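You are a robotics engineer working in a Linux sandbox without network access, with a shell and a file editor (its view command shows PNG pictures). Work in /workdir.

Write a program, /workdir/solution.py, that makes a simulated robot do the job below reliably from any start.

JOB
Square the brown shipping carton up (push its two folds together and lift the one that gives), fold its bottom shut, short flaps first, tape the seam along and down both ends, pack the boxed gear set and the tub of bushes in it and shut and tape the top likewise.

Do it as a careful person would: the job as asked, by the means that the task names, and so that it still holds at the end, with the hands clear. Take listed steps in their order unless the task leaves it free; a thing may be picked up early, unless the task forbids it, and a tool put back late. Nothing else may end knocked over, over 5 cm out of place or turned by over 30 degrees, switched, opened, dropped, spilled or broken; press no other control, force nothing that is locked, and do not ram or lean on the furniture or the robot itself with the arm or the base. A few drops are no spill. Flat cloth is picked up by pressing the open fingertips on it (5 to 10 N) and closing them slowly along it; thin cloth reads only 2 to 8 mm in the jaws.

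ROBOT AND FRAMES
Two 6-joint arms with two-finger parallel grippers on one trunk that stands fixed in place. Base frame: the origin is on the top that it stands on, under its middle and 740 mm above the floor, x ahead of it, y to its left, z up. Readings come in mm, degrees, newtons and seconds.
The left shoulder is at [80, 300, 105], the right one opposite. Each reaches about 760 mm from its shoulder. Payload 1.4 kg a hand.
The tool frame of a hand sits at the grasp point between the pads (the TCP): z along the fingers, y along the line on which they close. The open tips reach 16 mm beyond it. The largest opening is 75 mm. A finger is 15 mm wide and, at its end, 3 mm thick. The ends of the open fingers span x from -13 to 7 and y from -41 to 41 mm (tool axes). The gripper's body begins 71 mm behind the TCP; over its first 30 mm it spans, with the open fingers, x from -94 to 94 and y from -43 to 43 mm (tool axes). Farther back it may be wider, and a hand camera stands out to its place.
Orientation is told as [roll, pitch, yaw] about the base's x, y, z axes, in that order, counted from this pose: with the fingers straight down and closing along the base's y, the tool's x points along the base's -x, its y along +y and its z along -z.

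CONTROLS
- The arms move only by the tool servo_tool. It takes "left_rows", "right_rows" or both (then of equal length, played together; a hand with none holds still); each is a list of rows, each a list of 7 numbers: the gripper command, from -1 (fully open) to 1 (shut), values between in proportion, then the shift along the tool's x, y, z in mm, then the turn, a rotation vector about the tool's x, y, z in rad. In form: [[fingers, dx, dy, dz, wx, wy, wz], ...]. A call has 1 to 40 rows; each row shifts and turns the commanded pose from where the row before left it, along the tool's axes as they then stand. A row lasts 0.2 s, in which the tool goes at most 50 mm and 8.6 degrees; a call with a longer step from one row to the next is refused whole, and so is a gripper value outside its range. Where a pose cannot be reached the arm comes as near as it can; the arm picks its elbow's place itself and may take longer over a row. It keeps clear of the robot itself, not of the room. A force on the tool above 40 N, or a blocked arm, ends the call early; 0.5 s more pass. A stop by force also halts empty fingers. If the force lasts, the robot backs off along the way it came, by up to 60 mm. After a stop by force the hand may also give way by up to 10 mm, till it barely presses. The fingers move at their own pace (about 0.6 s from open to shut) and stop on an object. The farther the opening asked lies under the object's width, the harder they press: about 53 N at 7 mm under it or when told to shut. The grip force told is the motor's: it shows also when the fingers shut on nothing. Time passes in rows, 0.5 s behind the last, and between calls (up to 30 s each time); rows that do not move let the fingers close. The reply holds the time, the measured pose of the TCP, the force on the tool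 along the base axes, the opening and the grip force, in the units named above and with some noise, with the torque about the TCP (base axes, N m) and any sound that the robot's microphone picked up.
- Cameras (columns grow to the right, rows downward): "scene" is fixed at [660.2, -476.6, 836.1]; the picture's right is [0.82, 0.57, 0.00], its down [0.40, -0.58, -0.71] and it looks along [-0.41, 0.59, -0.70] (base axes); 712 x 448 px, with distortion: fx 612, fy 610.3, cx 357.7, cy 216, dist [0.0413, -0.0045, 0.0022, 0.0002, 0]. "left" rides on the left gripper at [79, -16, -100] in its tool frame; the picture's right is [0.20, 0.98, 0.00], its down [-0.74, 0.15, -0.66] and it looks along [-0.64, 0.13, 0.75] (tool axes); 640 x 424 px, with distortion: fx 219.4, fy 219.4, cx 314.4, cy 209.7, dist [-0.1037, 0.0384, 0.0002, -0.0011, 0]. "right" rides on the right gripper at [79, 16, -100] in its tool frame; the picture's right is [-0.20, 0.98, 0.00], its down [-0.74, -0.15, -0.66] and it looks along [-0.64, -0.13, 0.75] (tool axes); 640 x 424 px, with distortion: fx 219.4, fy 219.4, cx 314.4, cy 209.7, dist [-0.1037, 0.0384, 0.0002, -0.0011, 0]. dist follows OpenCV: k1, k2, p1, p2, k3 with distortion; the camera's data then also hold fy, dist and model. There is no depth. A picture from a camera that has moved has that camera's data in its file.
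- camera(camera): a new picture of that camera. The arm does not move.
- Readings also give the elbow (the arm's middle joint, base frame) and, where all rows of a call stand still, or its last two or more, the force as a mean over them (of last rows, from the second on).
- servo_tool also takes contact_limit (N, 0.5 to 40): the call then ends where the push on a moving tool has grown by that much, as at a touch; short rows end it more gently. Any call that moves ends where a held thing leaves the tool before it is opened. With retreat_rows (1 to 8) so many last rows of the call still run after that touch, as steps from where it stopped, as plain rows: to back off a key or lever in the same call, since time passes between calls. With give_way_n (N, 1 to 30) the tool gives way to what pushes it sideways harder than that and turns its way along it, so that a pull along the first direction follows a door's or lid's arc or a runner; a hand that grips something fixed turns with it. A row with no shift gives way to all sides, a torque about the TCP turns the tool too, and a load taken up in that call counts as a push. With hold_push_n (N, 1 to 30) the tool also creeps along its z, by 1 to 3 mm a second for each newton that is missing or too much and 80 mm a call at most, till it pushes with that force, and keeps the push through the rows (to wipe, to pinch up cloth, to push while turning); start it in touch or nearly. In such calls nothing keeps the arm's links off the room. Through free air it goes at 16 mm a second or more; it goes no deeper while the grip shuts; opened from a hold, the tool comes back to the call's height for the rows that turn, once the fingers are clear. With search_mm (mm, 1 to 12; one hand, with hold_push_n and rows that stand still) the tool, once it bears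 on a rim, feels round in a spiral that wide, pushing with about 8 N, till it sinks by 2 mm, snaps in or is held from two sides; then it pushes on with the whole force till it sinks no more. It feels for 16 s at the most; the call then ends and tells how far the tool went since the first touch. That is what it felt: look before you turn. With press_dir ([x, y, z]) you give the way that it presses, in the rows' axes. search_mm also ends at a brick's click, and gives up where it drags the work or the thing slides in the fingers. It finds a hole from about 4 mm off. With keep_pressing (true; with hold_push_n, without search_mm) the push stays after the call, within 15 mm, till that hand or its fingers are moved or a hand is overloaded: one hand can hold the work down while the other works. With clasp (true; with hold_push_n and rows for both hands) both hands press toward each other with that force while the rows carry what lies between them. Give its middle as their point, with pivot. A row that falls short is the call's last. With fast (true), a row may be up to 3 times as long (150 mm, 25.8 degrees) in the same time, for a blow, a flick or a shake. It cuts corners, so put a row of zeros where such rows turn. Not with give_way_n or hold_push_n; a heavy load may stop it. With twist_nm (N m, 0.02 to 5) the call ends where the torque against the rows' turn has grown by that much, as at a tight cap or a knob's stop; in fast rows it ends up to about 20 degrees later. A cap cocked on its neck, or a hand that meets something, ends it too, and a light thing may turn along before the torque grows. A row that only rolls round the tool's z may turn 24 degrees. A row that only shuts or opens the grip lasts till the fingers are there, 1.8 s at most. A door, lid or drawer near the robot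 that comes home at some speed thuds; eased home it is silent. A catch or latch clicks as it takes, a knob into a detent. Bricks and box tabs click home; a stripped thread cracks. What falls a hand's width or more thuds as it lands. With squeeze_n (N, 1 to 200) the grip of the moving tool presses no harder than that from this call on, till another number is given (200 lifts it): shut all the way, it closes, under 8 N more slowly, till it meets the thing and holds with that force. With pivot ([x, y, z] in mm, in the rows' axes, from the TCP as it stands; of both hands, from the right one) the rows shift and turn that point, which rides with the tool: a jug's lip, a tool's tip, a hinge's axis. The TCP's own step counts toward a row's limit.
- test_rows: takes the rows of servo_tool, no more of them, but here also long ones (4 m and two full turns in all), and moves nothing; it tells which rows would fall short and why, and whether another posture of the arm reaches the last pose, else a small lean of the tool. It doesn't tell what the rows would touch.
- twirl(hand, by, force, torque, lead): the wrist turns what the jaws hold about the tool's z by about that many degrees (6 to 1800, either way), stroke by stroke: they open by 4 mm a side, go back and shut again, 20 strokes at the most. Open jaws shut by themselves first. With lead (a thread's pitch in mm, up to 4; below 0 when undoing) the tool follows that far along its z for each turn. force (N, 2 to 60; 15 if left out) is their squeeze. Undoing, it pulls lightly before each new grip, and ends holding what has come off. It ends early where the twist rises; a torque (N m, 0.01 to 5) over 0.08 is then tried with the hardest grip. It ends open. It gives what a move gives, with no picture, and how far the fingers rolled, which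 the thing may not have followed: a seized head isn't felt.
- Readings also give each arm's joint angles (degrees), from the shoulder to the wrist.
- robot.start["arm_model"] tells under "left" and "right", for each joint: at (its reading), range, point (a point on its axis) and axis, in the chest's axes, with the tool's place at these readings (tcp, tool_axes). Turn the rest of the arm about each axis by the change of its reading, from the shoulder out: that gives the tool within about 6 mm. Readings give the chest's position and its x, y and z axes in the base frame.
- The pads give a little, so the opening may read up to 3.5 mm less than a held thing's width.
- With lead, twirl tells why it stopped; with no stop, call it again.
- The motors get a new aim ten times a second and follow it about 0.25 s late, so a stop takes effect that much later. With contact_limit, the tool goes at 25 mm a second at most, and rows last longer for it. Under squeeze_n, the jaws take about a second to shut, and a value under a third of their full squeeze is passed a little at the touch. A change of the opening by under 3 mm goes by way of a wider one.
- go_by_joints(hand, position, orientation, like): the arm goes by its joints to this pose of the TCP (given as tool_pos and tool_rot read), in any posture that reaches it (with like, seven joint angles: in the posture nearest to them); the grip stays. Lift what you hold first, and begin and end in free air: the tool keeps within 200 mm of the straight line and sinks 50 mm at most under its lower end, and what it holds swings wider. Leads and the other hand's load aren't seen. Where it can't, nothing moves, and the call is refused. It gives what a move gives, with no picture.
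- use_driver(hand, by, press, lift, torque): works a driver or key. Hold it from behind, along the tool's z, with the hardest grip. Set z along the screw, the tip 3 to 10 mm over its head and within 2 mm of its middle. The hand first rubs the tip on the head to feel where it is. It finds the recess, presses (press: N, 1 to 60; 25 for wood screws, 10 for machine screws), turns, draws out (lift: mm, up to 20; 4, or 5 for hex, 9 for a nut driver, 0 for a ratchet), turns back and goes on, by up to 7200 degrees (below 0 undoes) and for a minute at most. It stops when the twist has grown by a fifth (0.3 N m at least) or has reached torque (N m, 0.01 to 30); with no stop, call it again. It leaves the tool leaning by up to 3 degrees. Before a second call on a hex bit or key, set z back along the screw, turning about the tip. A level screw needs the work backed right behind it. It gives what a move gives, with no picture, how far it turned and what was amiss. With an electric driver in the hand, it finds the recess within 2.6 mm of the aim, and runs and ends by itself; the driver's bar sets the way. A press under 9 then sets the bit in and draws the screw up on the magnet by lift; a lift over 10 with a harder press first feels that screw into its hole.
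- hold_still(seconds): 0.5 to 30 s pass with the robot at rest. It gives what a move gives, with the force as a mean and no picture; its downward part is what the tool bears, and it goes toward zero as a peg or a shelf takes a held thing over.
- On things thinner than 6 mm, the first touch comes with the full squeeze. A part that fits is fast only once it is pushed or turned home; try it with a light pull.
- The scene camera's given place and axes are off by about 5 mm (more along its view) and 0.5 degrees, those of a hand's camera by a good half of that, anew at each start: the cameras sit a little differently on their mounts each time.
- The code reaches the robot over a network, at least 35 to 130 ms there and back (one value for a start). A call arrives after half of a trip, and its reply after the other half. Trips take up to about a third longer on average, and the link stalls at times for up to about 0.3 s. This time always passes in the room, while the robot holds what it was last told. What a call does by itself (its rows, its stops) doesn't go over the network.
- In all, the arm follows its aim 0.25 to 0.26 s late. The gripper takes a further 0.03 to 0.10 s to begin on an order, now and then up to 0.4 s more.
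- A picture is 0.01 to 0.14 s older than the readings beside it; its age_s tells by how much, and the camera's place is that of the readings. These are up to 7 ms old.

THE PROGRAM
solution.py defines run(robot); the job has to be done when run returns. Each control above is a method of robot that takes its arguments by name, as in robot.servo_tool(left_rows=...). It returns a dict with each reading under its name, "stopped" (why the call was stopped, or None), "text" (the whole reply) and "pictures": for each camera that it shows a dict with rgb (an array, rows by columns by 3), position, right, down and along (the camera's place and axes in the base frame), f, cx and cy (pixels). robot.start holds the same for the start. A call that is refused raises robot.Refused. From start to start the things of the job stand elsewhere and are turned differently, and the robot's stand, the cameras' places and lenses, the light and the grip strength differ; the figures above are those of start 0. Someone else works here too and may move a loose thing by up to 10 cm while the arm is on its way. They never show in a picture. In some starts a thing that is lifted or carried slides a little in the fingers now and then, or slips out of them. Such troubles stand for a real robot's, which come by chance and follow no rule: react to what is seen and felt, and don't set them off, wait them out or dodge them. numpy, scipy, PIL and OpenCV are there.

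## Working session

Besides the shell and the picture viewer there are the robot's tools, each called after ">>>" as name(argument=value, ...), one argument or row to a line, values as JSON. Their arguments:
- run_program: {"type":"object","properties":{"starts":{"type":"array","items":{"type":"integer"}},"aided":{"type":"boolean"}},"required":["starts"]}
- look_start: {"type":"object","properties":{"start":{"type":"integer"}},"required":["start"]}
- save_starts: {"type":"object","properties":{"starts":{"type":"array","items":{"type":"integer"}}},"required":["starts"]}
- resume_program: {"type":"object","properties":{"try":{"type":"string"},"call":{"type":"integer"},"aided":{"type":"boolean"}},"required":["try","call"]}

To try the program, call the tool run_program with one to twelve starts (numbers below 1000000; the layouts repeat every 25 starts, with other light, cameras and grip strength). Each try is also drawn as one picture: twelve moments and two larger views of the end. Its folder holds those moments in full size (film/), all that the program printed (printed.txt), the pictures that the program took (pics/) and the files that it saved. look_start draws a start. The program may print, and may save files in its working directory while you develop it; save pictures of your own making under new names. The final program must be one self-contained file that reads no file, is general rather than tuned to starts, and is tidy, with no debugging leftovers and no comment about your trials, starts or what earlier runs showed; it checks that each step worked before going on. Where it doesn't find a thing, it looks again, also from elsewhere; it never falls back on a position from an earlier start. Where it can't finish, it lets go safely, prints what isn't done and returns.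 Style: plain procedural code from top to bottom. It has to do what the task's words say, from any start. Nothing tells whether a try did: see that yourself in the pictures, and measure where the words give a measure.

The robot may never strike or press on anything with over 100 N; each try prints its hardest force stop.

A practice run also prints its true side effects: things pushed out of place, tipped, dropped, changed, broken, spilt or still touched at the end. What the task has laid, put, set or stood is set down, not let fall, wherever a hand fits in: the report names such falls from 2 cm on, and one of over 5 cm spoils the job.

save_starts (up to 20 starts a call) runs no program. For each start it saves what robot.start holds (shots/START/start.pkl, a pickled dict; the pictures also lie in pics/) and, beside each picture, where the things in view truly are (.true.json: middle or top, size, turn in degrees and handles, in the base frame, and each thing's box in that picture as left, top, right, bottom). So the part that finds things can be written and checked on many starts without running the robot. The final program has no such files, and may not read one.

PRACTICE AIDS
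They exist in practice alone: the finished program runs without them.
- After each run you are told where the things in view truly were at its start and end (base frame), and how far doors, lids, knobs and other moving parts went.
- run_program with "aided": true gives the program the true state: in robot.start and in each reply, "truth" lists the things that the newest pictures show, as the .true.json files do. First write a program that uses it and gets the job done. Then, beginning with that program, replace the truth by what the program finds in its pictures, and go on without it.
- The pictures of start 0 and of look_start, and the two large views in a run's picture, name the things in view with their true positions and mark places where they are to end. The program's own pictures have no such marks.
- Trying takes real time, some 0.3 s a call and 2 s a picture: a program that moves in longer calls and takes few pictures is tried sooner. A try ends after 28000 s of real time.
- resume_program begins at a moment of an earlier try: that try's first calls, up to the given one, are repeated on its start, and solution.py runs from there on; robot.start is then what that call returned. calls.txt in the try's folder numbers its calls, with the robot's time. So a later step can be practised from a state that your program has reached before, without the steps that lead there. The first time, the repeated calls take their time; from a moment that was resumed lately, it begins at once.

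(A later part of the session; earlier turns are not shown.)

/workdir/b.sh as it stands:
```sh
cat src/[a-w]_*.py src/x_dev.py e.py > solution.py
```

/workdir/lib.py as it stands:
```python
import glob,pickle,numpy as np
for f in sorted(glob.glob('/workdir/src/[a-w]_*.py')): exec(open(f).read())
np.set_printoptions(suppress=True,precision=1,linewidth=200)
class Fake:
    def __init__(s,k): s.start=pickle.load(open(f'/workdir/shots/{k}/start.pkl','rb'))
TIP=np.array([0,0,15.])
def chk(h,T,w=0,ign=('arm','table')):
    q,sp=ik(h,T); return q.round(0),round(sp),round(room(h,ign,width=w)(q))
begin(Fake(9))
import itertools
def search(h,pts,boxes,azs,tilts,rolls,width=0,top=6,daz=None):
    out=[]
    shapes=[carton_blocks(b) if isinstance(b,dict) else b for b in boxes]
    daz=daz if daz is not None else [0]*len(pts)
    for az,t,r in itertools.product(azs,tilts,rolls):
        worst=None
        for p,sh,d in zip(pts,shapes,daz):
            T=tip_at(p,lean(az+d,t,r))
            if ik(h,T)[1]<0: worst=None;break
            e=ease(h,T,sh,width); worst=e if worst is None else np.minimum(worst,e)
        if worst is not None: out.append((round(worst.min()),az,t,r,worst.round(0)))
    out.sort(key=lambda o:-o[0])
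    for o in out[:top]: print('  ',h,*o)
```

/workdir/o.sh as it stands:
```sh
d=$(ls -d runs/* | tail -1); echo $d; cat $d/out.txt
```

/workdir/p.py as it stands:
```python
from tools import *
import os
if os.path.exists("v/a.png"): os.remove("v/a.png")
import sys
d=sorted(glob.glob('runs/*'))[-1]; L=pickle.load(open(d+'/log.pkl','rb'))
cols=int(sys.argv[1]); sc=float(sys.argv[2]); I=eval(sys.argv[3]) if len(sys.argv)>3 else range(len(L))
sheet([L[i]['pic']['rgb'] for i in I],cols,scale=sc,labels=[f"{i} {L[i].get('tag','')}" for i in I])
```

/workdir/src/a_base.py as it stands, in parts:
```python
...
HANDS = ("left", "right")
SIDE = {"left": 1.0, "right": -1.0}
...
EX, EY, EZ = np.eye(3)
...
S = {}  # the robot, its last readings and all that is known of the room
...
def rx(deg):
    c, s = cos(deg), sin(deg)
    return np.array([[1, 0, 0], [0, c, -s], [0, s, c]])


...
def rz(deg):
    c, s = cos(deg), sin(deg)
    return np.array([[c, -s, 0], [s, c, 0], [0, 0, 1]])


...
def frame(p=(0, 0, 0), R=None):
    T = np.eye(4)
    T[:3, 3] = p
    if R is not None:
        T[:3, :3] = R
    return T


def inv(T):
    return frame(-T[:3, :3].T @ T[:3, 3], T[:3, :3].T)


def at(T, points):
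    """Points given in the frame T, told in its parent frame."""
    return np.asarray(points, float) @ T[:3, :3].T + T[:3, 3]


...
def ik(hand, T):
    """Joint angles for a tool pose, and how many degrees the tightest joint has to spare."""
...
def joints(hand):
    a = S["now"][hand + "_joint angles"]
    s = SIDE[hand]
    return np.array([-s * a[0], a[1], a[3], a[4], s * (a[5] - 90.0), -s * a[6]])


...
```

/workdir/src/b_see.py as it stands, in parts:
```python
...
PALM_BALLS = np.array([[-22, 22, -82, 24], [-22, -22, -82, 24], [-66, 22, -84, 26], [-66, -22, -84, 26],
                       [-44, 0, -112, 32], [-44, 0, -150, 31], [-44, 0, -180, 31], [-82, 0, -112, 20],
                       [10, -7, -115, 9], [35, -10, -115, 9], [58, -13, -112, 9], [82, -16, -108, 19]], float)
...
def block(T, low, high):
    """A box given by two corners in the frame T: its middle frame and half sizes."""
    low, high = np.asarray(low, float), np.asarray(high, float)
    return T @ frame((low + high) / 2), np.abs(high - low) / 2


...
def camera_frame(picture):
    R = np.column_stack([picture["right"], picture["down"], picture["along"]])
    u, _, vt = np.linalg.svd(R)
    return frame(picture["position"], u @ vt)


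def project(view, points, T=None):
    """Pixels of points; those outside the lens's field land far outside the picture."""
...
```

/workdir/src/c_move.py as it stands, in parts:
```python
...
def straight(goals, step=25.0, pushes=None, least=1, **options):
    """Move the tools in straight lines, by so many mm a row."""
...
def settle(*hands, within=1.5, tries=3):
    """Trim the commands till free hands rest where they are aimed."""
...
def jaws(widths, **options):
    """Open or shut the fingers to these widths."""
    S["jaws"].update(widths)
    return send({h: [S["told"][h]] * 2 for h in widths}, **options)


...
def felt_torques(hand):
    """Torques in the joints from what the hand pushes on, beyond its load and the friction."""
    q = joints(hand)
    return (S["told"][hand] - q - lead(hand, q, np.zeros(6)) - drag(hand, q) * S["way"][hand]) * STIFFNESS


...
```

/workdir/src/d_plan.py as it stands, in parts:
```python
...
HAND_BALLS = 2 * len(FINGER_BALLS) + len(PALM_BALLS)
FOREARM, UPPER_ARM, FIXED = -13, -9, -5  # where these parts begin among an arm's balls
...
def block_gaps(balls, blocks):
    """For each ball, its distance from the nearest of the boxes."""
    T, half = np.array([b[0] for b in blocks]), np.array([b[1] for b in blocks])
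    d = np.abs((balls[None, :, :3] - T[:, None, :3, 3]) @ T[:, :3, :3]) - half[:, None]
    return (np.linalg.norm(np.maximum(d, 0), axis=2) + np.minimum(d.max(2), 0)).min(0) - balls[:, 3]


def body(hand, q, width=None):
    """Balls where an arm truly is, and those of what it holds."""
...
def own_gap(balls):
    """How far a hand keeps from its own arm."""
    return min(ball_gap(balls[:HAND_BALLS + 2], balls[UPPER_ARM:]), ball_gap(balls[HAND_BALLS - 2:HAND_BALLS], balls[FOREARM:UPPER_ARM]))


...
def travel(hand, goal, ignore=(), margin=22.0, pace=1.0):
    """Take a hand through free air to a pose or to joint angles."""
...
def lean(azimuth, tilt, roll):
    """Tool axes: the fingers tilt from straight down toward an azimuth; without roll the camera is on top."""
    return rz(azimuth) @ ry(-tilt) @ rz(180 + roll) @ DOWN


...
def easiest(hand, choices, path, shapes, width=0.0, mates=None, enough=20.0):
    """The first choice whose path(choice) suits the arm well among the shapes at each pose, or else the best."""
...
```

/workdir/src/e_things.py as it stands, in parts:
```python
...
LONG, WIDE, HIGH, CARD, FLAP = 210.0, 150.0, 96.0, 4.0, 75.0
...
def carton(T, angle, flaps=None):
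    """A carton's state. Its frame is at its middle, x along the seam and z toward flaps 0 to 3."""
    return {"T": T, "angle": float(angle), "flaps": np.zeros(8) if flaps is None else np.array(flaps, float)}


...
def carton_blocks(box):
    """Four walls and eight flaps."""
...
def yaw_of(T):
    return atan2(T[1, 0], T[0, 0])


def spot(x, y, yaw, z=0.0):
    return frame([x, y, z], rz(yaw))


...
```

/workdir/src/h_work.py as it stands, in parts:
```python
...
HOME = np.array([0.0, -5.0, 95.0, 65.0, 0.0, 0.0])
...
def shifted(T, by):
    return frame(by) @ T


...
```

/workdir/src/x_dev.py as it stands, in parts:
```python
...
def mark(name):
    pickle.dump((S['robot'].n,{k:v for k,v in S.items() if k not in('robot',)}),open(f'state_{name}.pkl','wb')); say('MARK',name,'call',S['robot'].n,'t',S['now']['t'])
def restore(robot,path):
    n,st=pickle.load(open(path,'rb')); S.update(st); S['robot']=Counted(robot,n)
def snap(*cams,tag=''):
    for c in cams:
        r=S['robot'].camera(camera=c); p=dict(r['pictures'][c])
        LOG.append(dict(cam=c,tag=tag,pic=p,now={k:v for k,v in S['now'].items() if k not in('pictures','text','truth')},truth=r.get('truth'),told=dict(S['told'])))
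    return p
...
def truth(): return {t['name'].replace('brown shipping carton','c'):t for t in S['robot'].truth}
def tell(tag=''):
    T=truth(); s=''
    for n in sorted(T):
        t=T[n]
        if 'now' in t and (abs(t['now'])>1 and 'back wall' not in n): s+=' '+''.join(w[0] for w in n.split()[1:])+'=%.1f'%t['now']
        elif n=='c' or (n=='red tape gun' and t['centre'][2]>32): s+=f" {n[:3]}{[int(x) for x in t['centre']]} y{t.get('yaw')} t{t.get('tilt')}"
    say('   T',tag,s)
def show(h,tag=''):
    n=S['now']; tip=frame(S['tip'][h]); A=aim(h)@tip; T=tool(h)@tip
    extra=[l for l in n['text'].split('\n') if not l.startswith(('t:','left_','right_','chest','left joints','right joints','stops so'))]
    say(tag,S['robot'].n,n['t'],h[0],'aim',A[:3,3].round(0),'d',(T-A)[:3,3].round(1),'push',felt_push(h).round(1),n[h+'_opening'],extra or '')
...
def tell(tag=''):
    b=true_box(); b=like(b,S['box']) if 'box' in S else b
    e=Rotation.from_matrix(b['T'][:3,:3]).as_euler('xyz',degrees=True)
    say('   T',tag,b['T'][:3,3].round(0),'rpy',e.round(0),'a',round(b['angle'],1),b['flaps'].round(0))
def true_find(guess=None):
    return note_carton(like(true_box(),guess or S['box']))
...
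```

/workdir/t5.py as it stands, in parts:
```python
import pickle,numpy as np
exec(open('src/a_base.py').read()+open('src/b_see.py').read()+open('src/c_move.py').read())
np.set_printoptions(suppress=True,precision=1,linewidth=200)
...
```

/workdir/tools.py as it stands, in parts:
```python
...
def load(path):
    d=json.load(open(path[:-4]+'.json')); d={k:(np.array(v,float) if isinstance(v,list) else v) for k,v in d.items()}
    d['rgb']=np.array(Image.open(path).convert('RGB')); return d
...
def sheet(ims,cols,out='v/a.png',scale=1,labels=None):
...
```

>>> resume_program(
  try="049_start9",
  call=190,
  aided=true,
)

```text
start 9: the program ran to its end; ended at 466 s after 24 calls; force stops 0; side effects: none; picture: runs/050_start9/film.png
truly, at the start (base frame, mm): brown shipping carton middle [215.0, 140.0, 2.0], turned 90.0 degrees; boxed gear set middle [346.0, -104.0, 18.0], turned 88.0 degrees; brown shipping carton inside top [257.0, 140.0, 79.0], turned 90.0 degrees; tub of bushes middle [132.0, -51.0, 19.0], turned 80.0 degrees; brown shipping carton back bottom flap middle [301.0, 290.0, 11.0], turned to 0.0 degrees (shut 90.0, open 0.0); blue plug middle [325.0, -444.0, 7.0], turned -90.0 degrees; brown shipping carton back wall middle [215.0, 290.0, 11.0], turned to 178.0 degrees (shut 90.0, open 0.0); brown shipping carton front bottom flap middle [301.0, 140.0, 2.0], turned to 0.0 degrees (shut 90.0, open 0.0); brown shipping carton left bottom flap middle [297.0, 110.0, 8.0], turned to 0.0 degrees (shut 90.0, open 0.0); blue plug middle [325.0, -496.0, 7.0], turned -90.0 degrees; brown shipping carton left wall middle [215.0, 110.0, 8.0], turned to 2.0 degrees (shut 90.0, open 0.0); brown shipping carton back top flap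 middle [129.0, 290.0, 11.0], turned to 0.0 degrees (shut 90.0, open 0.0); blue motor lead middle [201.0, -470.0, 3.0]; brown shipping carton front top flap middle [129.0, 140.0, 2.0], turned to 0.0 degrees (shut 90.0, open 0.0); brown shipping carton left top flap middle [133.0, 110.0, 8.0], turned to 0.0 degrees (shut 90.0, open 0.0); red tape gun middle [186.0, 541.0, 29.0], turned -170.0 degrees
truly, at the end (base frame, mm): brown shipping carton middle [161.0, 78.0, 50.0], turned 90.0 degrees; brown shipping carton inside top [237.0, 78.0, 8.0], turned 90.0 degrees; brown shipping carton left wall middle [237.0, -29.0, 50.0], turned to 89.9 degrees (shut 90.0, open 0.0); brown shipping carton right wall middle [238.0, 185.0, 50.0], turned to 89.9 degrees (shut 90.0, open 0.0); brown shipping carton right top flap middle [237.0, 185.0, 132.0], turned to -0.0 degrees (shut 90.0, open 0.0); brown shipping carton left bottom flap middle [237.0, 10.0, 6.0], turned to 89.9 degrees (shut 90.0, open 0.0); brown shipping carton left top flap middle [237.0, -29.0, 132.0], turned to -0.0 degrees (shut 90.0, open 0.0); brown shipping carton right bottom flap middle [238.0, 147.0, 6.0], turned to 89.9 degrees (shut 90.0, open 0.0); brown shipping carton back bottom flap middle [276.0, 78.0, 2.0], turned to 90.2 degrees (shut 90.0, open 0.0); brown shipping carton front bottom flap middle [199.0, 78.0, 2.0], turned to 90.2 degrees (shut 90.0, open 0.0); brown shipping carton back wall middle [314.0, 78.0, 50.0], turned to 90.1 degrees (shut 90.0, open 0.0); brown shipping carton back top flap middle [314.0, 78.0, 136.0], turned to -0.1 degrees (shut 90.0, open 0.0); brown shipping carton front top flap middle [161.0, 78.0, 136.0], turned to 1.2 degrees (shut 90.0, open 0.0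); red tape gun middle [184.0, 542.0, 29.0], turned -170.0 degrees; carton leaflet middle [-164.0, 215.0, 133.0], turned 90.0 degrees
truly, parts that move: brown shipping carton back bottom flap turns from 90 (shut) to 0 (open) degrees: 0 at the start, 0 to 90.3 on the way, 90.2 at the end; brown shipping carton back wall turns from 90 (shut) to 0 (open) degrees: 178 at the start, 90.1 to 178 on the way, 90.1 at the end; brown shipping carton front bottom flap turns from 90 (shut) to 0 (open) degrees: 0 at the start, 0 to 90.3 on the way, 90.2 at the end; brown shipping carton left bottom flap turns from 90 (shut) to 0 (open) degrees: 0 at the start, 0 to 90 on the way, 89.9 at the end; brown shipping carton left wall turns from 90 (shut) to 0 (open) degrees: 2 at the start, 2 to 89.9 on the way, 89.9 at the end; brown shipping carton back top flap turns from 90 (shut) to 0 (open) degrees: 0 at the start, -0.1 to 0 on the way, -0.1 at the end; brown shipping carton front top flap turns from 90 (shut) to 0 (open) degrees: 0 at the start, 0 to 2.4 on the way, 1.2 at the end; brown shipping carton left top flap turns from 90 (shut) to 0 (open) degrees: 0 at the start, 0 to 0 on the way, -0 at the end
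```

```bash
cd /workdir && sh o.sh | cut -c1-200; python3 p.py 2 0.7
```

```text
runs/050_start9
   T  [263.  78. 123.] rpy [ 0.  0. 35.] a 89.9 [90. 90. 90. 90. -0. -0.  1. -0.]
easiest left 25 [ -75.   42. -135.]
easiest right 29 [  90.   58. -135.]
slack 10.2
  on [-0. -5. 23.] [-1. -4. 25.]
  on [19. -6. 15.] [-6. -6. 23.]
   T  [255.  84. 123.] rpy [ 0. -0. 91.] a 89.9 [90. 90. 90. 90. -0. -0.  1. -0.]
   T  [255.  83. 123.] rpy [-0.  0. 91.] a 89.9 [90. 90. 90. 90. -0. -0.  1. -0.]
easiest left 35 [-65.  58. -80.]
slack 6.7
  on [-3. -7. -1.] [ 8. -7. -3.]
  on [ 0. -8.  5.] [ 9. -4. -4.]
   T  [238.  81.  83.] rpy [87. -0. 90.] a 89.9 [90. 90. 90. 90. -0. -0.  2. -0.]
   T  [240.  81.  79.] rpy [90.  0. 91.] a 89.9 [90. 90. 90. 90. -0. -0.  2. -0.]
easiest left 40 [-75.  58. -60.]
slack 6.8
  on [-0. -7.  4.] [ 7. -6.  4.]
  on [ 7. -7.  2.] [ 4. -4.  4.]
   T  [238.  79.  53.] rpy [179.  -0.  90.] a 89.9 [90. 90. 90. 90. -0. -0.  2. -0.]
   T  [237.  78.  51.] rpy [180.  -0.  90.] a 89.9 [90. 90. 90. 90. -0. -0.  1. -0.]
MARK flipped call 214 t 466.1
real 36
```

View /workdir/v/a.png

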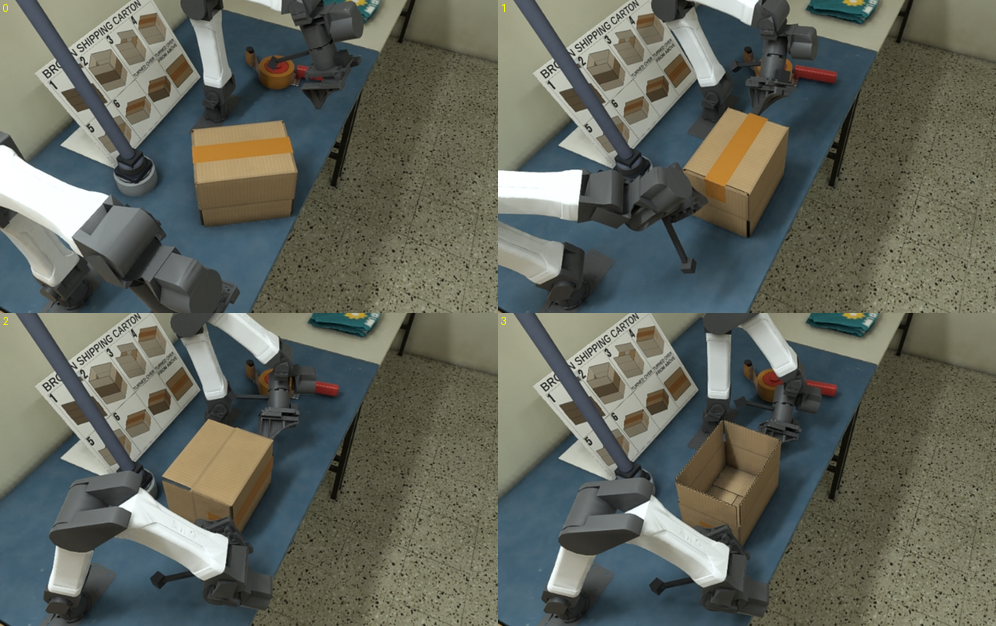

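```bash
cd /workdir && cat > t9.py <<'E'
from lib import *
def say(*a): print(*a)
for h,(cx,cy,yaw) in (('right',(240,80,90)),('right',(255,90,40)),('left',(240,80,-90)),('left',(240,-20,-90))):
  box=carton(spot(cx,cy,yaw,52)@frame(R=rx(180)),90,[90]*4+[0]*4); B=carton_blocks(box); C=spot(cx,cy,yaw)
  print(h,cx,cy,yaw)
  for tilt in (0,15,35):
    row=[]
    for z in (215,180,150,130,110,95,80,65,50,34):
        best=[]
        for x in np.arange(-40,90,3):
            T=frame(at(C,[x,0,z]),lean(yaw,tilt,180)); q,sp=ik(h,T); b,_=body(h,q,62)
            best.append((min(block_gaps(b[:FIXED],[B[i] for i in (0,1,8,9)]).min(),30)-abs(x-tilt*1.6)*1e-3,x,sp,own_gap(b),block_gaps(b[:FIXED],B).min()))
        g,x,sp,og,ga=max(best); row.append(f'{z}:x{x} g{g:.0f} s{sp:.0f} o{og:.0f}')
    print('  t',tilt,' | '.join(row))
E
python3 t9.py
```

```text
right 240 80 90
  t 0 215:x-1 g30 s-47 o19 | 180:x-1 g30 s-30 o25 | 150:x-1 g30 s-21 o31 | 130:x-10 g30 s-8 o65 | 110:x-40 g30 s5 o97 | 95:x-4 g18 s1 o90 | 80:x2 g10 s4 o94 | 65:x-1 g3 s8 o102 | 50:x-1 g3 s12 o108 | 34:x-7 g-5 s17 o112
  t 15 215:x23 g30 s-26 o44 | 180:x23 g30 s-8 o68 | 150:x23 g30 s6 o101 | 130:x-28 g30 s19 o116 | 110:x-40 g25 s24 o121 | 95:x-40 g14 s28 o124 | 80:x29 g6 s24 o120 | 65:x29 g6 s27 o122 | 50:x29 g6 s31 o125 | 34:x29 g6 s34 o128
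  t 35 215:x56 g30 s20 o117 | 180:x56 g30 s30 o126 | 150:x-25 g30 s41 o137 | 130:x-34 g29 s45 o140 | 110:x65 g19 s46 o138 | 95:x59 g14 s50 o141 | 80:x53 g10 s54 o144 | 65:x53 g10 s57 o146 | 50:x53 g10 s60 o148 | 34:x53 g10 s63 o151
right 255 90 40
  t 0 215:x-1 g30 s-58 o43 | 180:x-1 g30 s-41 o48 | 150:x-1 g30 s-27 o54 | 130:x-4 g30 s-19 o58 | 110:x-40 g30 s2 o99 | 95:x-4 g18 s-5 o88 | 80:x2 g10 s-2 o92 | 65:x-1 g3 s4 o101 | 50:x-1 g3 s8 o107 | 34:x-7 g-5 s13 o111
  t 15 215:x23 g30 s-36 o66 | 180:x23 g30 s-18 o74 | 150:x23 g30 s1 o100 | 130:x-28 g30 s17 o119 | 110:x-40 g25 s23 o124 | 95:x-40 g14 s27 o127 | 80:x29 g6 s21 o121 | 65:x29 g6 s25 o124 | 50:x29 g6 s28 o126 | 34:x29 g6 s32 o129
  t 35 215:x56 g30 s17 o120 | 180:x56 g30 s29 o129 | 150:x-25 g30 s41 o142 | 130:x-34 g29 s46 o145 | 110:x65 g19 s45 o142 | 95:x59 g14 s49 o145 | 80:x53 g10 s53 o147 | 65:x53 g10 s56 o150 | 50:x53 g10 s59 o152 | 34:x53 g10 s62 o154
left 240 80 -90
  t 0 215:x-1 g30 s-10 o75 | 180:x-1 g30 s-1 o92 | 150:x-1 g30 s6 o104 | 130:x-10 g30 s11 o109 | 110:x-40 g30 s16 o110 | 95:x-4 g18 s19 o116 | 80:x2 g10 s22 o118 | 65:x-1 g3 s25 o121 | 50:x-1 g3 s28 o123 | 34:x-7 g-3 s32 o123
  t 15 215:x23 g30 s2 o104 | 180:x23 g30 s11 o113 | 150:x23 g30 s18 o119 | 130:x-28 g30 s21 o118 | 110:x-40 g25 s25 o113 | 95:x-40 g14 s29 o111 | 80:x29 g6 s34 o132 | 65:x29 g6 s37 o135 | 50:x29 g6 s41 o135 | 34:x29 g6 s45 o128
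  t 35 215:x56 g30 s23 o127 | 180:x56 g30 s31 o134 | 150:x-25 g30 s30 o116 | 130:x-34 g29 s33 o104 | 110:x65 g19 s48 o146 | 95:x59 g14 s51 o140 | 80:x53 g10 s53 o131 | 65:x53 g10 s50 o125 | 50:x53 g10 s48 o120 | 34:x53 g10 s45 o115
left 240 -20 -90
  t 0 215:x-1 g30 s-31 o19 | 180:x-1 g30 s-12 o59 | 150:x-1 g30 s-2 o86 | 130:x-10 g30 s4 o97 | 110:x-40 g30 s12 o109 | 95:x-4 g18 s12 o108 | 80:x2 g10 s14 o110 | 65:x-1 g3 s18 o113 | 50:x-1 g3 s21 o116 | 34:x-7 g-4 s25 o119
  t 15 215:x23 g30 s-4 o81 | 180:x23 g30 s7 o104 | 150:x23 g30 s15 o113 | 130:x-28 g30 s22 o121 | 110:x-40 g25 s27 o125 | 95:x-40 g14 s30 o128 | 80:x29 g6 s31 o126 | 65:x29 g6 s34 o129 | 50:x29 g6 s37 o131 | 34:x29 g6 s40 o134
  t 35 215:x56 g30 s25 o123 | 180:x56 g30 s34 o130 | 150:x-25 g30 s39 o138 | 130:x-34 g29 s43 o142 | 110:x65 g19 s49 o142 | 95:x59 g14 s53 o145 | 80:x53 g10 s56 o147 | 65:x53 g10 s60 o150 | 50:x53 g10 s63 o152 | 34:x53 g10 s64 o154
```

```bash
cd /workdir && cat v/e_square0.py | head -60; cat > src/m_pack.py <<'E'


# ---------------------------------------------------------------- the goods

GOODS = {"gear set": (104.0, 54.0, 36.0), "tub": (55.0, 55.0, 38.0)}
FLOOR = 2 * CARD


def note_good(name, T):
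    length, width, height = GOODS[name]
    S[name], S["things"][name] = T, [block(T, [-length / 2, -width / 2, 0], [length / 2, width / 2, height])]


def good_grip(offset, tilt):
    return frame([offset, 0, 24], lean(0, tilt, 180))


def empty(hand):
    S["held"][hand], S["load"][hand] = np.zeros((0, 4)), (0.0, np.zeros(3))
    S["tip"][hand], S["push"][hand] = np.zeros(3), np.zeros(6)


def pick(hand, name, offset, tilts):
    """Grip one of the goods from above and lift it; gives the tool's pose in its frame."""
    empty(hand)
    jaws({hand: 75.0}, squeeze_n=200)
    spins = (0, 180) if name == "gear set" else range(0, 360, 20)

    def path(c):
        T = S[name] @ frame(R=rz(c[0])) @ good_grip(offset, c[1])
        return [shifted(T, 60 * EZ), T]

    shape = S["things"].pop(name)
    choice = easiest(hand, [(s, t) for t in tilts for s in spins], path, [None] * 2, 75.0, enough=30)
    S["things"][name] = shape
    travel(hand, path(choice)[0], margin=14)
    settle(hand)
    straight({hand: path(choice)[1]}, 10)
    jaws({hand: 0.0}, squeeze_n=35)
    grip, reach = good_grip(offset, choice[1]), GOODS[name][0] / 2 - 27
    del S["things"][name]
    S["held"][hand] = np.column_stack([at(inv(grip), [[x, 0, 24] for x in (-reach, 0, reach)]), [33] * 3])
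    straight({hand: path(choice)[0]}, 10)
    show(hand); say(felt_torques(hand))  #D
    return grip


def pack(hand, name):
    """Set one of the goods down in the open carton, the gear set at the near end and the tub at the far end."""
    T = S["box"]["T"]
    yaw = yaw_of(T) + (0 if SIDE[hand] * T[1, 0] < 0 else 180)

    def inside(x, z, tilt):
        return spot(T[0, 3], T[1, 3], yaw) @ frame([x, 0, z], lean(0, tilt, 180))

    rest = FLOOR + 24
    if name == "gear set":
        pick(hand, name, 30, (14,))
        way = [(45, 245, 35), (50, 150, 35), (58, 115, 32), (50, 85, 30), (40, 55, 23), (28, rest + 4, 14)]
    else:
        pick(hand, name, 0, (33,))
        way = [(45, 230, 35), (55, 150, 33), (61, 112, 33), (54, 85, 33), (55, rest + 4, 33)]
    snap('scene', hand); say(truth().get('boxed gear set'))  #D
    travel(hand, inside(*way[0]), margin=20, pace=0.7)
    settle(hand, within=2.5)
    snap('scene', hand)  #D
    for point in way[1:]:
        straight({hand: inside(*point)}, 9)
        show(hand)  #D
    x, _, tilt = way[-1]
    straight({hand: inside(x, rest - 4, tilt)}, 3)
    show(hand); snap('scene', hand); tell()  #D
    jaws({hand: 66.0})
    empty(hand)
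    if name == "gear set":
        straight({hand: inside(62, 42, 34)}, 7)
        jaws({hand: 30.0})
        straight({hand: inside(22, 42, 11)}, 5)
        show(hand); snap('scene', hand); tell()  #D
    for point in way[-2::-1]:
        straight({hand: inside(*point)}, 14)
    snap('scene', hand); tell()  #D
E
cat > e.py <<'E'
def trial(robot):
    restore(robot,'/workdir/runs/050_start9/state_flipped.pkl')
    note_good('gear set',spot(349,-310,88)); note_good('tub',spot(248,-336,0))
    travel('left',HOME,margin=14)
    for n in GOODS:
        pack('right',n); true_find()
    mark('packed')
E
sh b.sh
```

```text
TIP=np.array([0,0,15.])
def tip(p,R): return frame(p,R)@frame(-TIP)
def trial(robot):
    begin(Counted(robot)); cal9()
    for h in HANDS: anchor(h)
    h='right'
    for name,to in (('tub of bushes',frame([250,-330,18],rz(70)@DOWN)),('boxed gear set',frame([350,-310,18],rz(88)@DOWN))):
        T=None
        for k in range(2):
            t=truth()[name]; T=frame(t['centre'],rz(88 if 'gear' in name else 70)@DOWN)
            travel(h,frame([0,0,60])@T); snap(h)
        settle(h); straight({h:T},12); jaws({h:0},squeeze_n=25); show(h)
        straight({h:frame([0,0,60])@T}); show(h); say(felt_torques(h)*1000)
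        travel(h,frame([0,0,60])@to); straight({h:to},10); show(h); jaws({h:75},squeeze_n=200); straight({h:frame([0,0,60])@to})
    jaws({'left':0,'right':0})
    for h in HANDS: S['tip'][h]=TIP
    R={'left':rx(-15)@DOWN,'right':rx(15)@DOWN}
    travel('left',tip([215,415,40],R['left'])); travel('right',tip([215,15,40],R['right']))
    straight({'left':tip([215,415,3],R['left']),'right':tip([215,15,3],R['right'])},10); settle(*HANDS); show('left'); show('right')
    straight({'left':tip([215,398,3],R['left']),'right':tip([215,32,3],R['right'])},5,{'left':[0,-2,0],'right':[0,2,0]}); show('left'); show('right'); tell()
    straight({'left':tip([230,258,3],R['left']),'right':tip([230,-108,3],R['right'])},10); show('left'); show('right'); snap('scene'); tell()
    straight({'left':tip([230,275,6],R['left']),'right':tip([230,-125,6],R['right'])},5,{'left':[0,0,0],'right':[0,0,0]}); tell()
    R={'left':rx(-50)@DOWN,'right':rx(55)@DOWN}
    straight({'left':tip([230,275,6],R['left']),'right':tip([230,-125,6],R['right'])}); settle(*HANDS); show('left'); show('right'); snap('scene')
    mark('flat')
    c=truth()['c']['centre']; x,y=c[0],c[1]
    straight({'left':tip([x,y+253,4],R['left']),'right':tip([x,y-107,4],R['right'])},5,{'left':[0,-3,0],'right':[0,3,-1]}); show('left'); show('right'); tell()
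    a0=2
    for a in (10,25,45,70,90,105):
        A=np.arange(a0,a+.1,2.5)[1:]; a0=a
        through({'left':[tip([x,y+105+145*cos(b)+4*sin(b),2+145*sin(b)-4*cos(b)],R['left']) for b in A]},{'left':[0,-3*cos(min(a*1.5,90)),0]}); show('left',a); show('right'); snap('scene'); tell()
    straight({'left':frame([0,130,20])@aim('left')},10); snap('scene'); tell()
    S['robot'].hold_still(seconds=5); tell()
```

>>> resume_program(
  try="050_start9",
  call=214,
  aided=true,
)

```text
start 9: the program ran to its end; ended at 545 s after 59 calls; force stops 0; side effects: order gears was dropped, not set down; picture: runs/051_start9/film.png
truly, at the start (base frame, mm): brown shipping carton middle [215.0, 140.0, 2.0], turned 90.0 degrees; boxed gear set middle [346.0, -104.0, 18.0], turned 88.0 degrees; brown shipping carton inside top [257.0, 140.0, 79.0], turned 90.0 degrees; tub of bushes middle [132.0, -51.0, 19.0], turned 80.0 degrees; brown shipping carton back bottom flap middle [301.0, 290.0, 11.0], turned to 0.0 degrees (shut 90.0, open 0.0); blue plug middle [325.0, -444.0, 7.0], turned -90.0 degrees; brown shipping carton back wall middle [215.0, 290.0, 11.0], turned to 178.0 degrees (shut 90.0, open 0.0); brown shipping carton front bottom flap middle [301.0, 140.0, 2.0], turned to 0.0 degrees (shut 90.0, open 0.0); brown shipping carton left bottom flap middle [297.0, 110.0, 8.0], turned to 0.0 degrees (shut 90.0, open 0.0); blue plug middle [325.0, -496.0, 7.0], turned -90.0 degrees; brown shipping carton left wall middle [215.0, 110.0, 8.0], turned to 2.0 degrees (shut 90.0, open 0.0); brown shipping carton back top flap middle [129.0, 290.0, 11.0], turned to 0.0 degrees (shut 90.0, open 0.0); blue motor lead middle [201.0, -470.0, 3.0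]; brown shipping carton front top flap middle [129.0, 140.0, 2.0], turned to 0.0 degrees (shut 90.0, open 0.0); brown shipping carton left top flap middle [133.0, 110.0, 8.0], turned to 0.0 degrees (shut 90.0, open 0.0); red tape gun middle [186.0, 541.0, 29.0], turned -170.0 degrees
truly, at the end (base frame, mm): brown shipping carton middle [160.0, 89.0, 50.0], turned 90.0 degrees; boxed gear set middle [237.0, 93.0, 25.0], turned 91.0 degrees; brown shipping carton inside top [237.0, 89.0, 8.0], turned 90.0 degrees; tub of bushes middle [240.0, 162.0, 57.0], turned 104.0 degrees; brown shipping carton right top flap middle [236.0, 197.0, 132.0], turned to -1.5 degrees (shut 90.0, open 0.0); brown shipping carton front top flap middle [161.0, 89.0, 136.0], turned to 1.2 degrees (shut 90.0, open 0.0); brown shipping carton back top flap middle [314.0, 90.0, 136.0], turned to -0.1 degrees (shut 90.0, open 0.0); brown shipping carton left top flap middle [238.0, -18.0, 132.0], turned to -0.0 degrees (shut 90.0, open 0.0); brown shipping carton right wall middle [237.0, 196.0, 50.0], turned to 89.9 degrees (shut 90.0, open 0.0); brown shipping carton back wall middle [314.0, 90.0, 50.0], turned to 90.1 degrees (shut 90.0, open 0.0); brown shipping carton right bottom flap middle [237.0, 158.0, 6.0], turned to 89.8 degrees (shut 90.0, open 0.0); brown shipping carton left wall middle [238.0, -18.0, 50.0], turned to 89.9 degrees (shut 90.0, open 0.0); brown shipping carton front bottom flap middle [199.0, 89.0, 2.0], turned to 90.1 degrees (shut 90.0, open 0.0); brown shipping carton back bottom flap middle [276.0, 90.0, 2.0], turned to 90.1 degrees (shut 90.0, open 0.0); brown shipping carton left bottom flap middle [238.0, 21.0, 6.0], turned to 89.8 degrees (shut 90.0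, open 0.0); red tape gun middle [184.0, 542.0, 29.0], turned -170.0 degrees
truly, parts that move: brown shipping carton back bottom flap turns from 90 (shut) to 0 (open) degrees: 0 at the start, 0 to 90.3 on the way, 90.1 at the end; brown shipping carton back wall turns from 90 (shut) to 0 (open) degrees: 178 at the start, 90.1 to 178 on the way, 90.1 at the end; brown shipping carton front bottom flap turns from 90 (shut) to 0 (open) degrees: 0 at the start, 0 to 90.2 on the way, 90.1 at the end; brown shipping carton left bottom flap turns from 90 (shut) to 0 (open) degrees: 0 at the start, 0 to 90 on the way, 89.8 at the end; brown shipping carton left wall turns from 90 (shut) to 0 (open) degrees: 2 at the start, 2 to 89.9 on the way, 89.9 at the end; brown shipping carton back top flap turns from 90 (shut) to 0 (open) degrees: 0 at the start, -0.4 to 0 on the way, -0.1 at the end; brown shipping carton front top flap turns from 90 (shut) to 0 (open) degrees: 0 at the start, 0 to 2.4 on the way, 1.2 at the end; brown shipping carton left top flap turns from 90 (shut) to 0 (open) degrees: 0 at the start, 0 to 0 on the way, -0 at the end
```

```bash
cd /workdir && sh o.sh | cut -c1-200; python3 p.py 4 0.55
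```

```text
runs/051_start9
easiest right 30 [ 0 14]
 220 479.9 r aim [ 350. -280.   84.] d [ 0.6 -0.1 -2.5] push [-0.3  0.3  1.2] 53.6 
[-0.  -0.6 -0.1  0.   0.1  0. ]
{'name': 'boxed gear set', 'centre': [349.0, -310.0, 78.0], 'size': [104.0, 54.0, 36.0], 'yaw': 88.0, 'tilt': 1, 'foot_top_z': [59.0, 96.0]}
 227 489.2 r aim [237. 128. 150.] d [ 1.  -3.3 -4.1] push [-0.  -0.3  1.8] 53.6 
 228 490.6 r aim [237. 136. 115.] d [ 2.3 -1.9 -1.4] push [-0.2 -0.   1.3] 53.6 
 229 492.2 r aim [237. 128.  85.] d [ 1.  -0.9 -0.8] push [-0.1 -0.5  1.7] 53.6 
 230 493.5 r aim [237. 118.  55.] d [ 2.1  0.6 -0.1] push [-0.2 -0.4  1.7] 53.6 
 231 494.7 r aim [237. 106.  36.] d [ 4.1 13.9 14.7] push [ 0.2 -1.2 -1.6] 53.6 
 232 495.9 r aim [237. 106.  28.] d [ 4.  13.7 19.4] push [ 0.5 -0.4 -3.5] 53.6 
   T  [238.  80.  52.] rpy [180.   1.  90.] a 89.9 [ 90.  90.  90.  90.  -0. -10.   1.  -0.]
 238 503.0 r aim [237. 100.  42.] d [ 3.5 22.9 12. ] push [ 0.2 -2.9 -0.6] 53.8 
   T  [239.  70.  76.] rpy [180.  16.  90.] a 89.9 [90. 90. 90. 90. -0. -4.  1. -0.]
   T  [236.  84.  51.] rpy [-180.   -0.   90.] a 89.9 [90. 90. 90. 90. -0. -1.  1. -0.]
  ! 248 ['heard: thud']
easiest right 31 [60 33]
 253 522.1 r aim [ 248. -336.   84.] d [ 0.  -0.3 -1.6] push [-0.3  0.3 -0.4] 54.2 
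[ 0.2  0.5 -1.   0.1 -0.   0.1]
{'name': 'boxed gear set', 'centre': [235.0, 87.0, 25.0], 'size': [104.0, 54.0, 36.0], 'yaw': 91.0, 'tilt': 0, 'foot_top_z': [7.0, 43.0]}
 260 531.7 r aim [235. 138. 150.] d [ 3.4 -0.9  2.2] push [-0.2  0.3  0.4] 53.4 
 261 533.3 r aim [235. 144. 112.] d [ 1.9 -0.2  2.6] push [0.1 0.4 0.3] 53.4 
 262 534.7 r aim [235. 137.  85.] d [-0.   0.7 -0.4] push [0.1 0.2 0.9] 53.4 
 263 536.4 r aim [235. 138.  36.] d [ 3.1 15.6 29.2] push [ 1.1  2.2 -5.5] 53.7 
 264 537.6 r aim [235. 138.  28.] d [ 4.  18.3 36. ] push [ 1.5  3.4 -7.3] 53.4 
   T  [237.  88.  51.] rpy [180.   0.  90.] a 89.9 [90. 90. 90. 90. -0. -5.  1. -0.]
   T  [237.  89.  51.] rpy [180.  -0.  90.] a 89.9 [90. 90. 90. 90. -0. -2.  1. -0.]
MARK packed call 273 t 544.7
real 67
```

View /workdir/v/a.png

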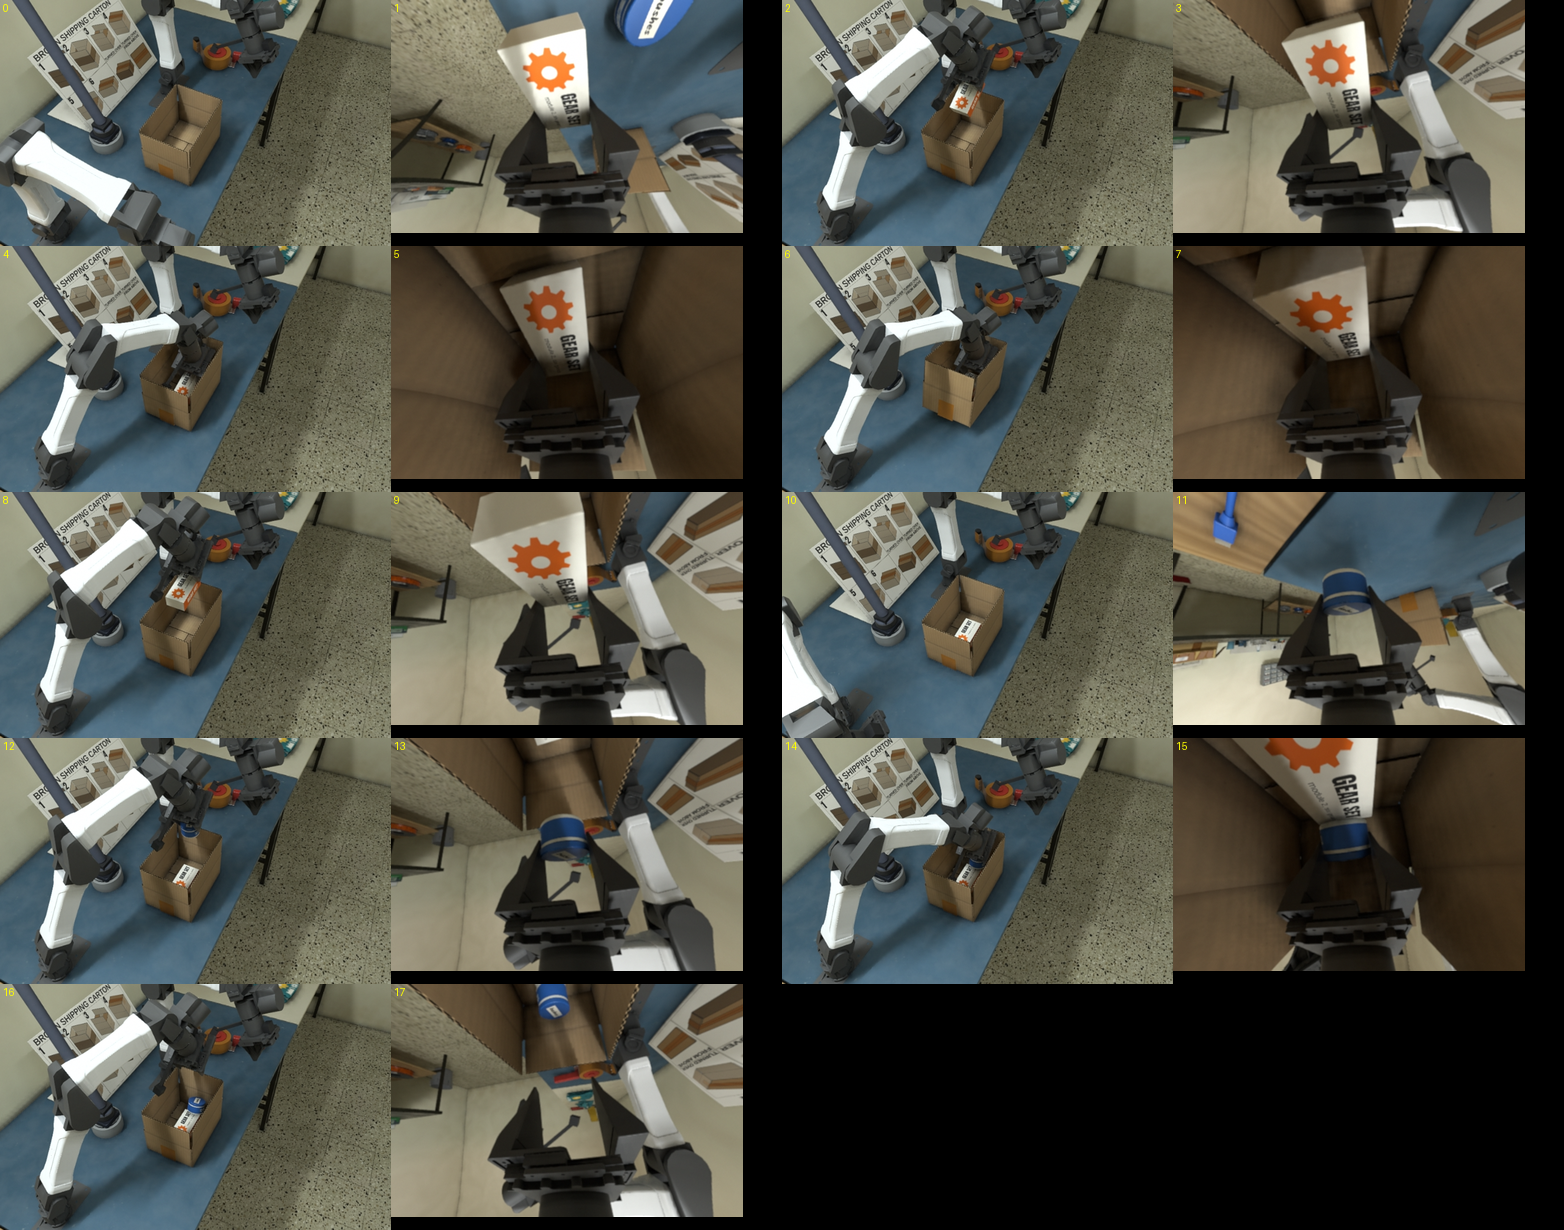

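```bash
cd /workdir && cat tools.py | head -40; cat > t9.py <<'E'
from lib import *
from tools import sheet
L=pickle.load(open('runs/051_start9/log.pkl','rb'))
for h in HANDS: S['errors'][h]=np.load(f'/workdir/v/cal9_{h}.npy').reshape(8,6)[[0,2,3,4,5,6,7,1]]
out=[]
for i in (4,6):
    e=L[i]; p=e['pic']; S['now']=e['now']; v=dict(p,T=camera_frame(p))
    b,_=body('right',joints('right'),54)
    im=cv2.resize(p['rgb'][60:300,230:470],None,fx=3,fy=3,interpolation=cv2.INTER_CUBIC); im=np.clip(im*1.5,0,255).astype(np.uint8)
    for x in b[HAND_BALLS-8:HAND_BALLS+3]:
        u=(project(v,x[:3])-[230,60])*3; r=x[3]*p['f']/np.linalg.norm(x[:3]-v['T'][:3,3])*3
        cv2.circle(im,tuple(u.astype(int)),int(r),(0,255,0),1)
    out.append(im); print(b[HAND_BALLS:HAND_BALLS+3],joints('right'))
sheet(out,2)
E
python3 t9.py
```

```text
import numpy as np, json, cv2, glob, pickle, os
from PIL import Image, ImageDraw
def load(path):
    d=json.load(open(path[:-4]+'.json')); d={k:(np.array(v,float) if isinstance(v,list) else v) for k,v in d.items()}
    d['rgb']=np.array(Image.open(path).convert('RGB')); return d
def proj(p,X):
    X=np.asarray(X,float)-p['position']
    z=X@p['along']; x=X@p['right']/z; y=X@p['down']/z
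    k1,k2,p1,p2,k3=p['dist']; r2=x*x+y*y; s=1+k1*r2+k2*r2*r2+k3*r2**3
    u=p['f']*(x*s+2*p1*x*y+p2*(r2+2*x*x))+p['cx']; v=p['fy']*(y*s+p1*(r2+2*y*y)+2*p2*x*y)+p['cy']
    return np.stack([np.where(z>1,u,-1e4),v],-1)
def ortho(p,o,ex,ey,w,h,s):
    a,b=np.meshgrid(np.arange(w)/s,np.arange(h)/s)
    X=np.array(o)+a[...,None]*np.array(ex)+b[...,None]*np.array(ey)
    uv=proj(p,X).astype(np.float32)
    return cv2.remap(p['rgb'],uv[...,0],uv[...,1],cv2.INTER_CUBIC)
def sheet(ims,cols,out='v/a.png',scale=1,labels=None):
    ims=[Image.open(i).convert('RGB') if isinstance(i,str) else (Image.fromarray(i) if isinstance(i,np.ndarray) else i) for i in ims]
    ims=[i.resize((int(i.width*scale),int(i.height*scale)),Image.LANCZOS) for i in ims]
    w=max(i.width for i in ims); h=max(i.height for i in ims)
    W=Image.new('RGB',(w*min(cols,len(ims)),h*((len(ims)+cols-1)//cols)))
    d=ImageDraw.Draw(W)
    for k,i in enumerate(ims):
        W.paste(i,(w*(k%cols),h*(k//cols)))
        if labels: d.text((w*(k%cols)+3,h*(k//cols)+2),str(labels[k]),fill=(255,255,0))
    W.save(out)
[[259.8 165.9 243.5  36. ]
 [240.1 118.4 281.   36. ]
 [228.4  90.  294.2  42. ]] [ 67.9  36.2  72.8  52.1   4.8 -25.7]
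[[259.8 173.2 249.4  36. ]
 [240.7 126.3 288.   36. ]
 [229.2  98.1 301.8  42. ]] [ 68.2  38.1  68.   56.2   4.4 -25.7]
```

View /workdir/v/a.png

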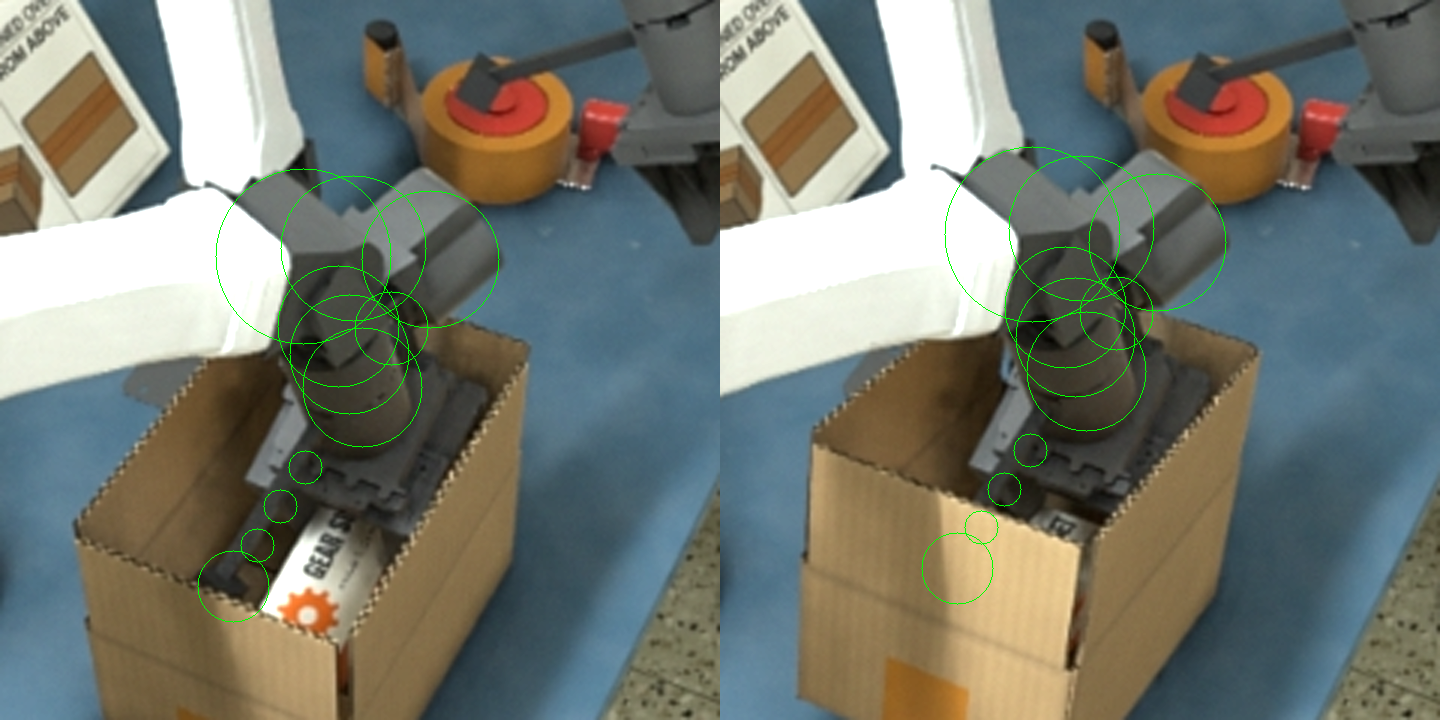

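```bash
cd /workdir && python3 - <<'E'
s=open('src/m_pack.py').read()
s=s[:s.index('def pack(')]+'''def pack(hand, name):
    """Set one of the goods down in the open carton, each at a long wall of its own."""
    T = S["box"]["T"]
    floor = spot(T[0, 3], T[1, 3], yaw_of(T) + (0 if SIDE[hand] * T[1, 0] < 0 else 180), FLOOR)
    side = SIDE[hand] * (1 if name == "gear set" else -1)

    def inside(x, y, z):
        return floor @ frame([x, side * y, z]) @ good_grip(0, 36)

    pick(hand, name, 28 if name == "gear set" else 0, (36,))
    way = [(50, 0, 205), (58, 0, 120), (58, 0, 75), (54, 21, 50)]
    travel(hand, inside(*way[0]), margin=20, pace=0.7)
    settle(hand, within=2.5)
    snap('scene', hand)  #D
    for point in way[1:]:
        straight({hand: inside(*point)}, 9)
    settle(hand)
    straight({hand: inside(54, 21, 5)}, 7)
    straight({hand: inside(54, 21, -3)}, 3)
    show(hand); snap('scene', hand); tell()  #D
    jaws({hand: 65.0})
    empty(hand)
    straight({hand: inside(54, 21, 36)}, 9)
    if name == "gear set":
        jaws({hand: 0.0})
        straight({hand: inside(52, -21, 36)}, 9)
        straight({hand: inside(50, -21, 3)}, 8)
        straight({hand: inside(50, 0, 3)}, 5)
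        jaws({hand: 16.0})
        straight({hand: inside(50, 12, 3)}, 4)
        show(hand); snap('scene', hand); tell()  #D
        straight({hand: inside(54, 0, 10)}, 8)
    for point in way[-2::-1]:
        straight({hand: inside(*point)}, 14)
    snap('scene', hand); tell()  #D
'''
open('src/m_pack.py','w').write(s)
s=open('src/b_see.py').read()
s=s.replace("[-82, 0, -112, 20]","[-90, 0, -104, 27]")
open('src/b_see.py','w').write(s)
E
sh b.sh
```

```text
(no output)
```

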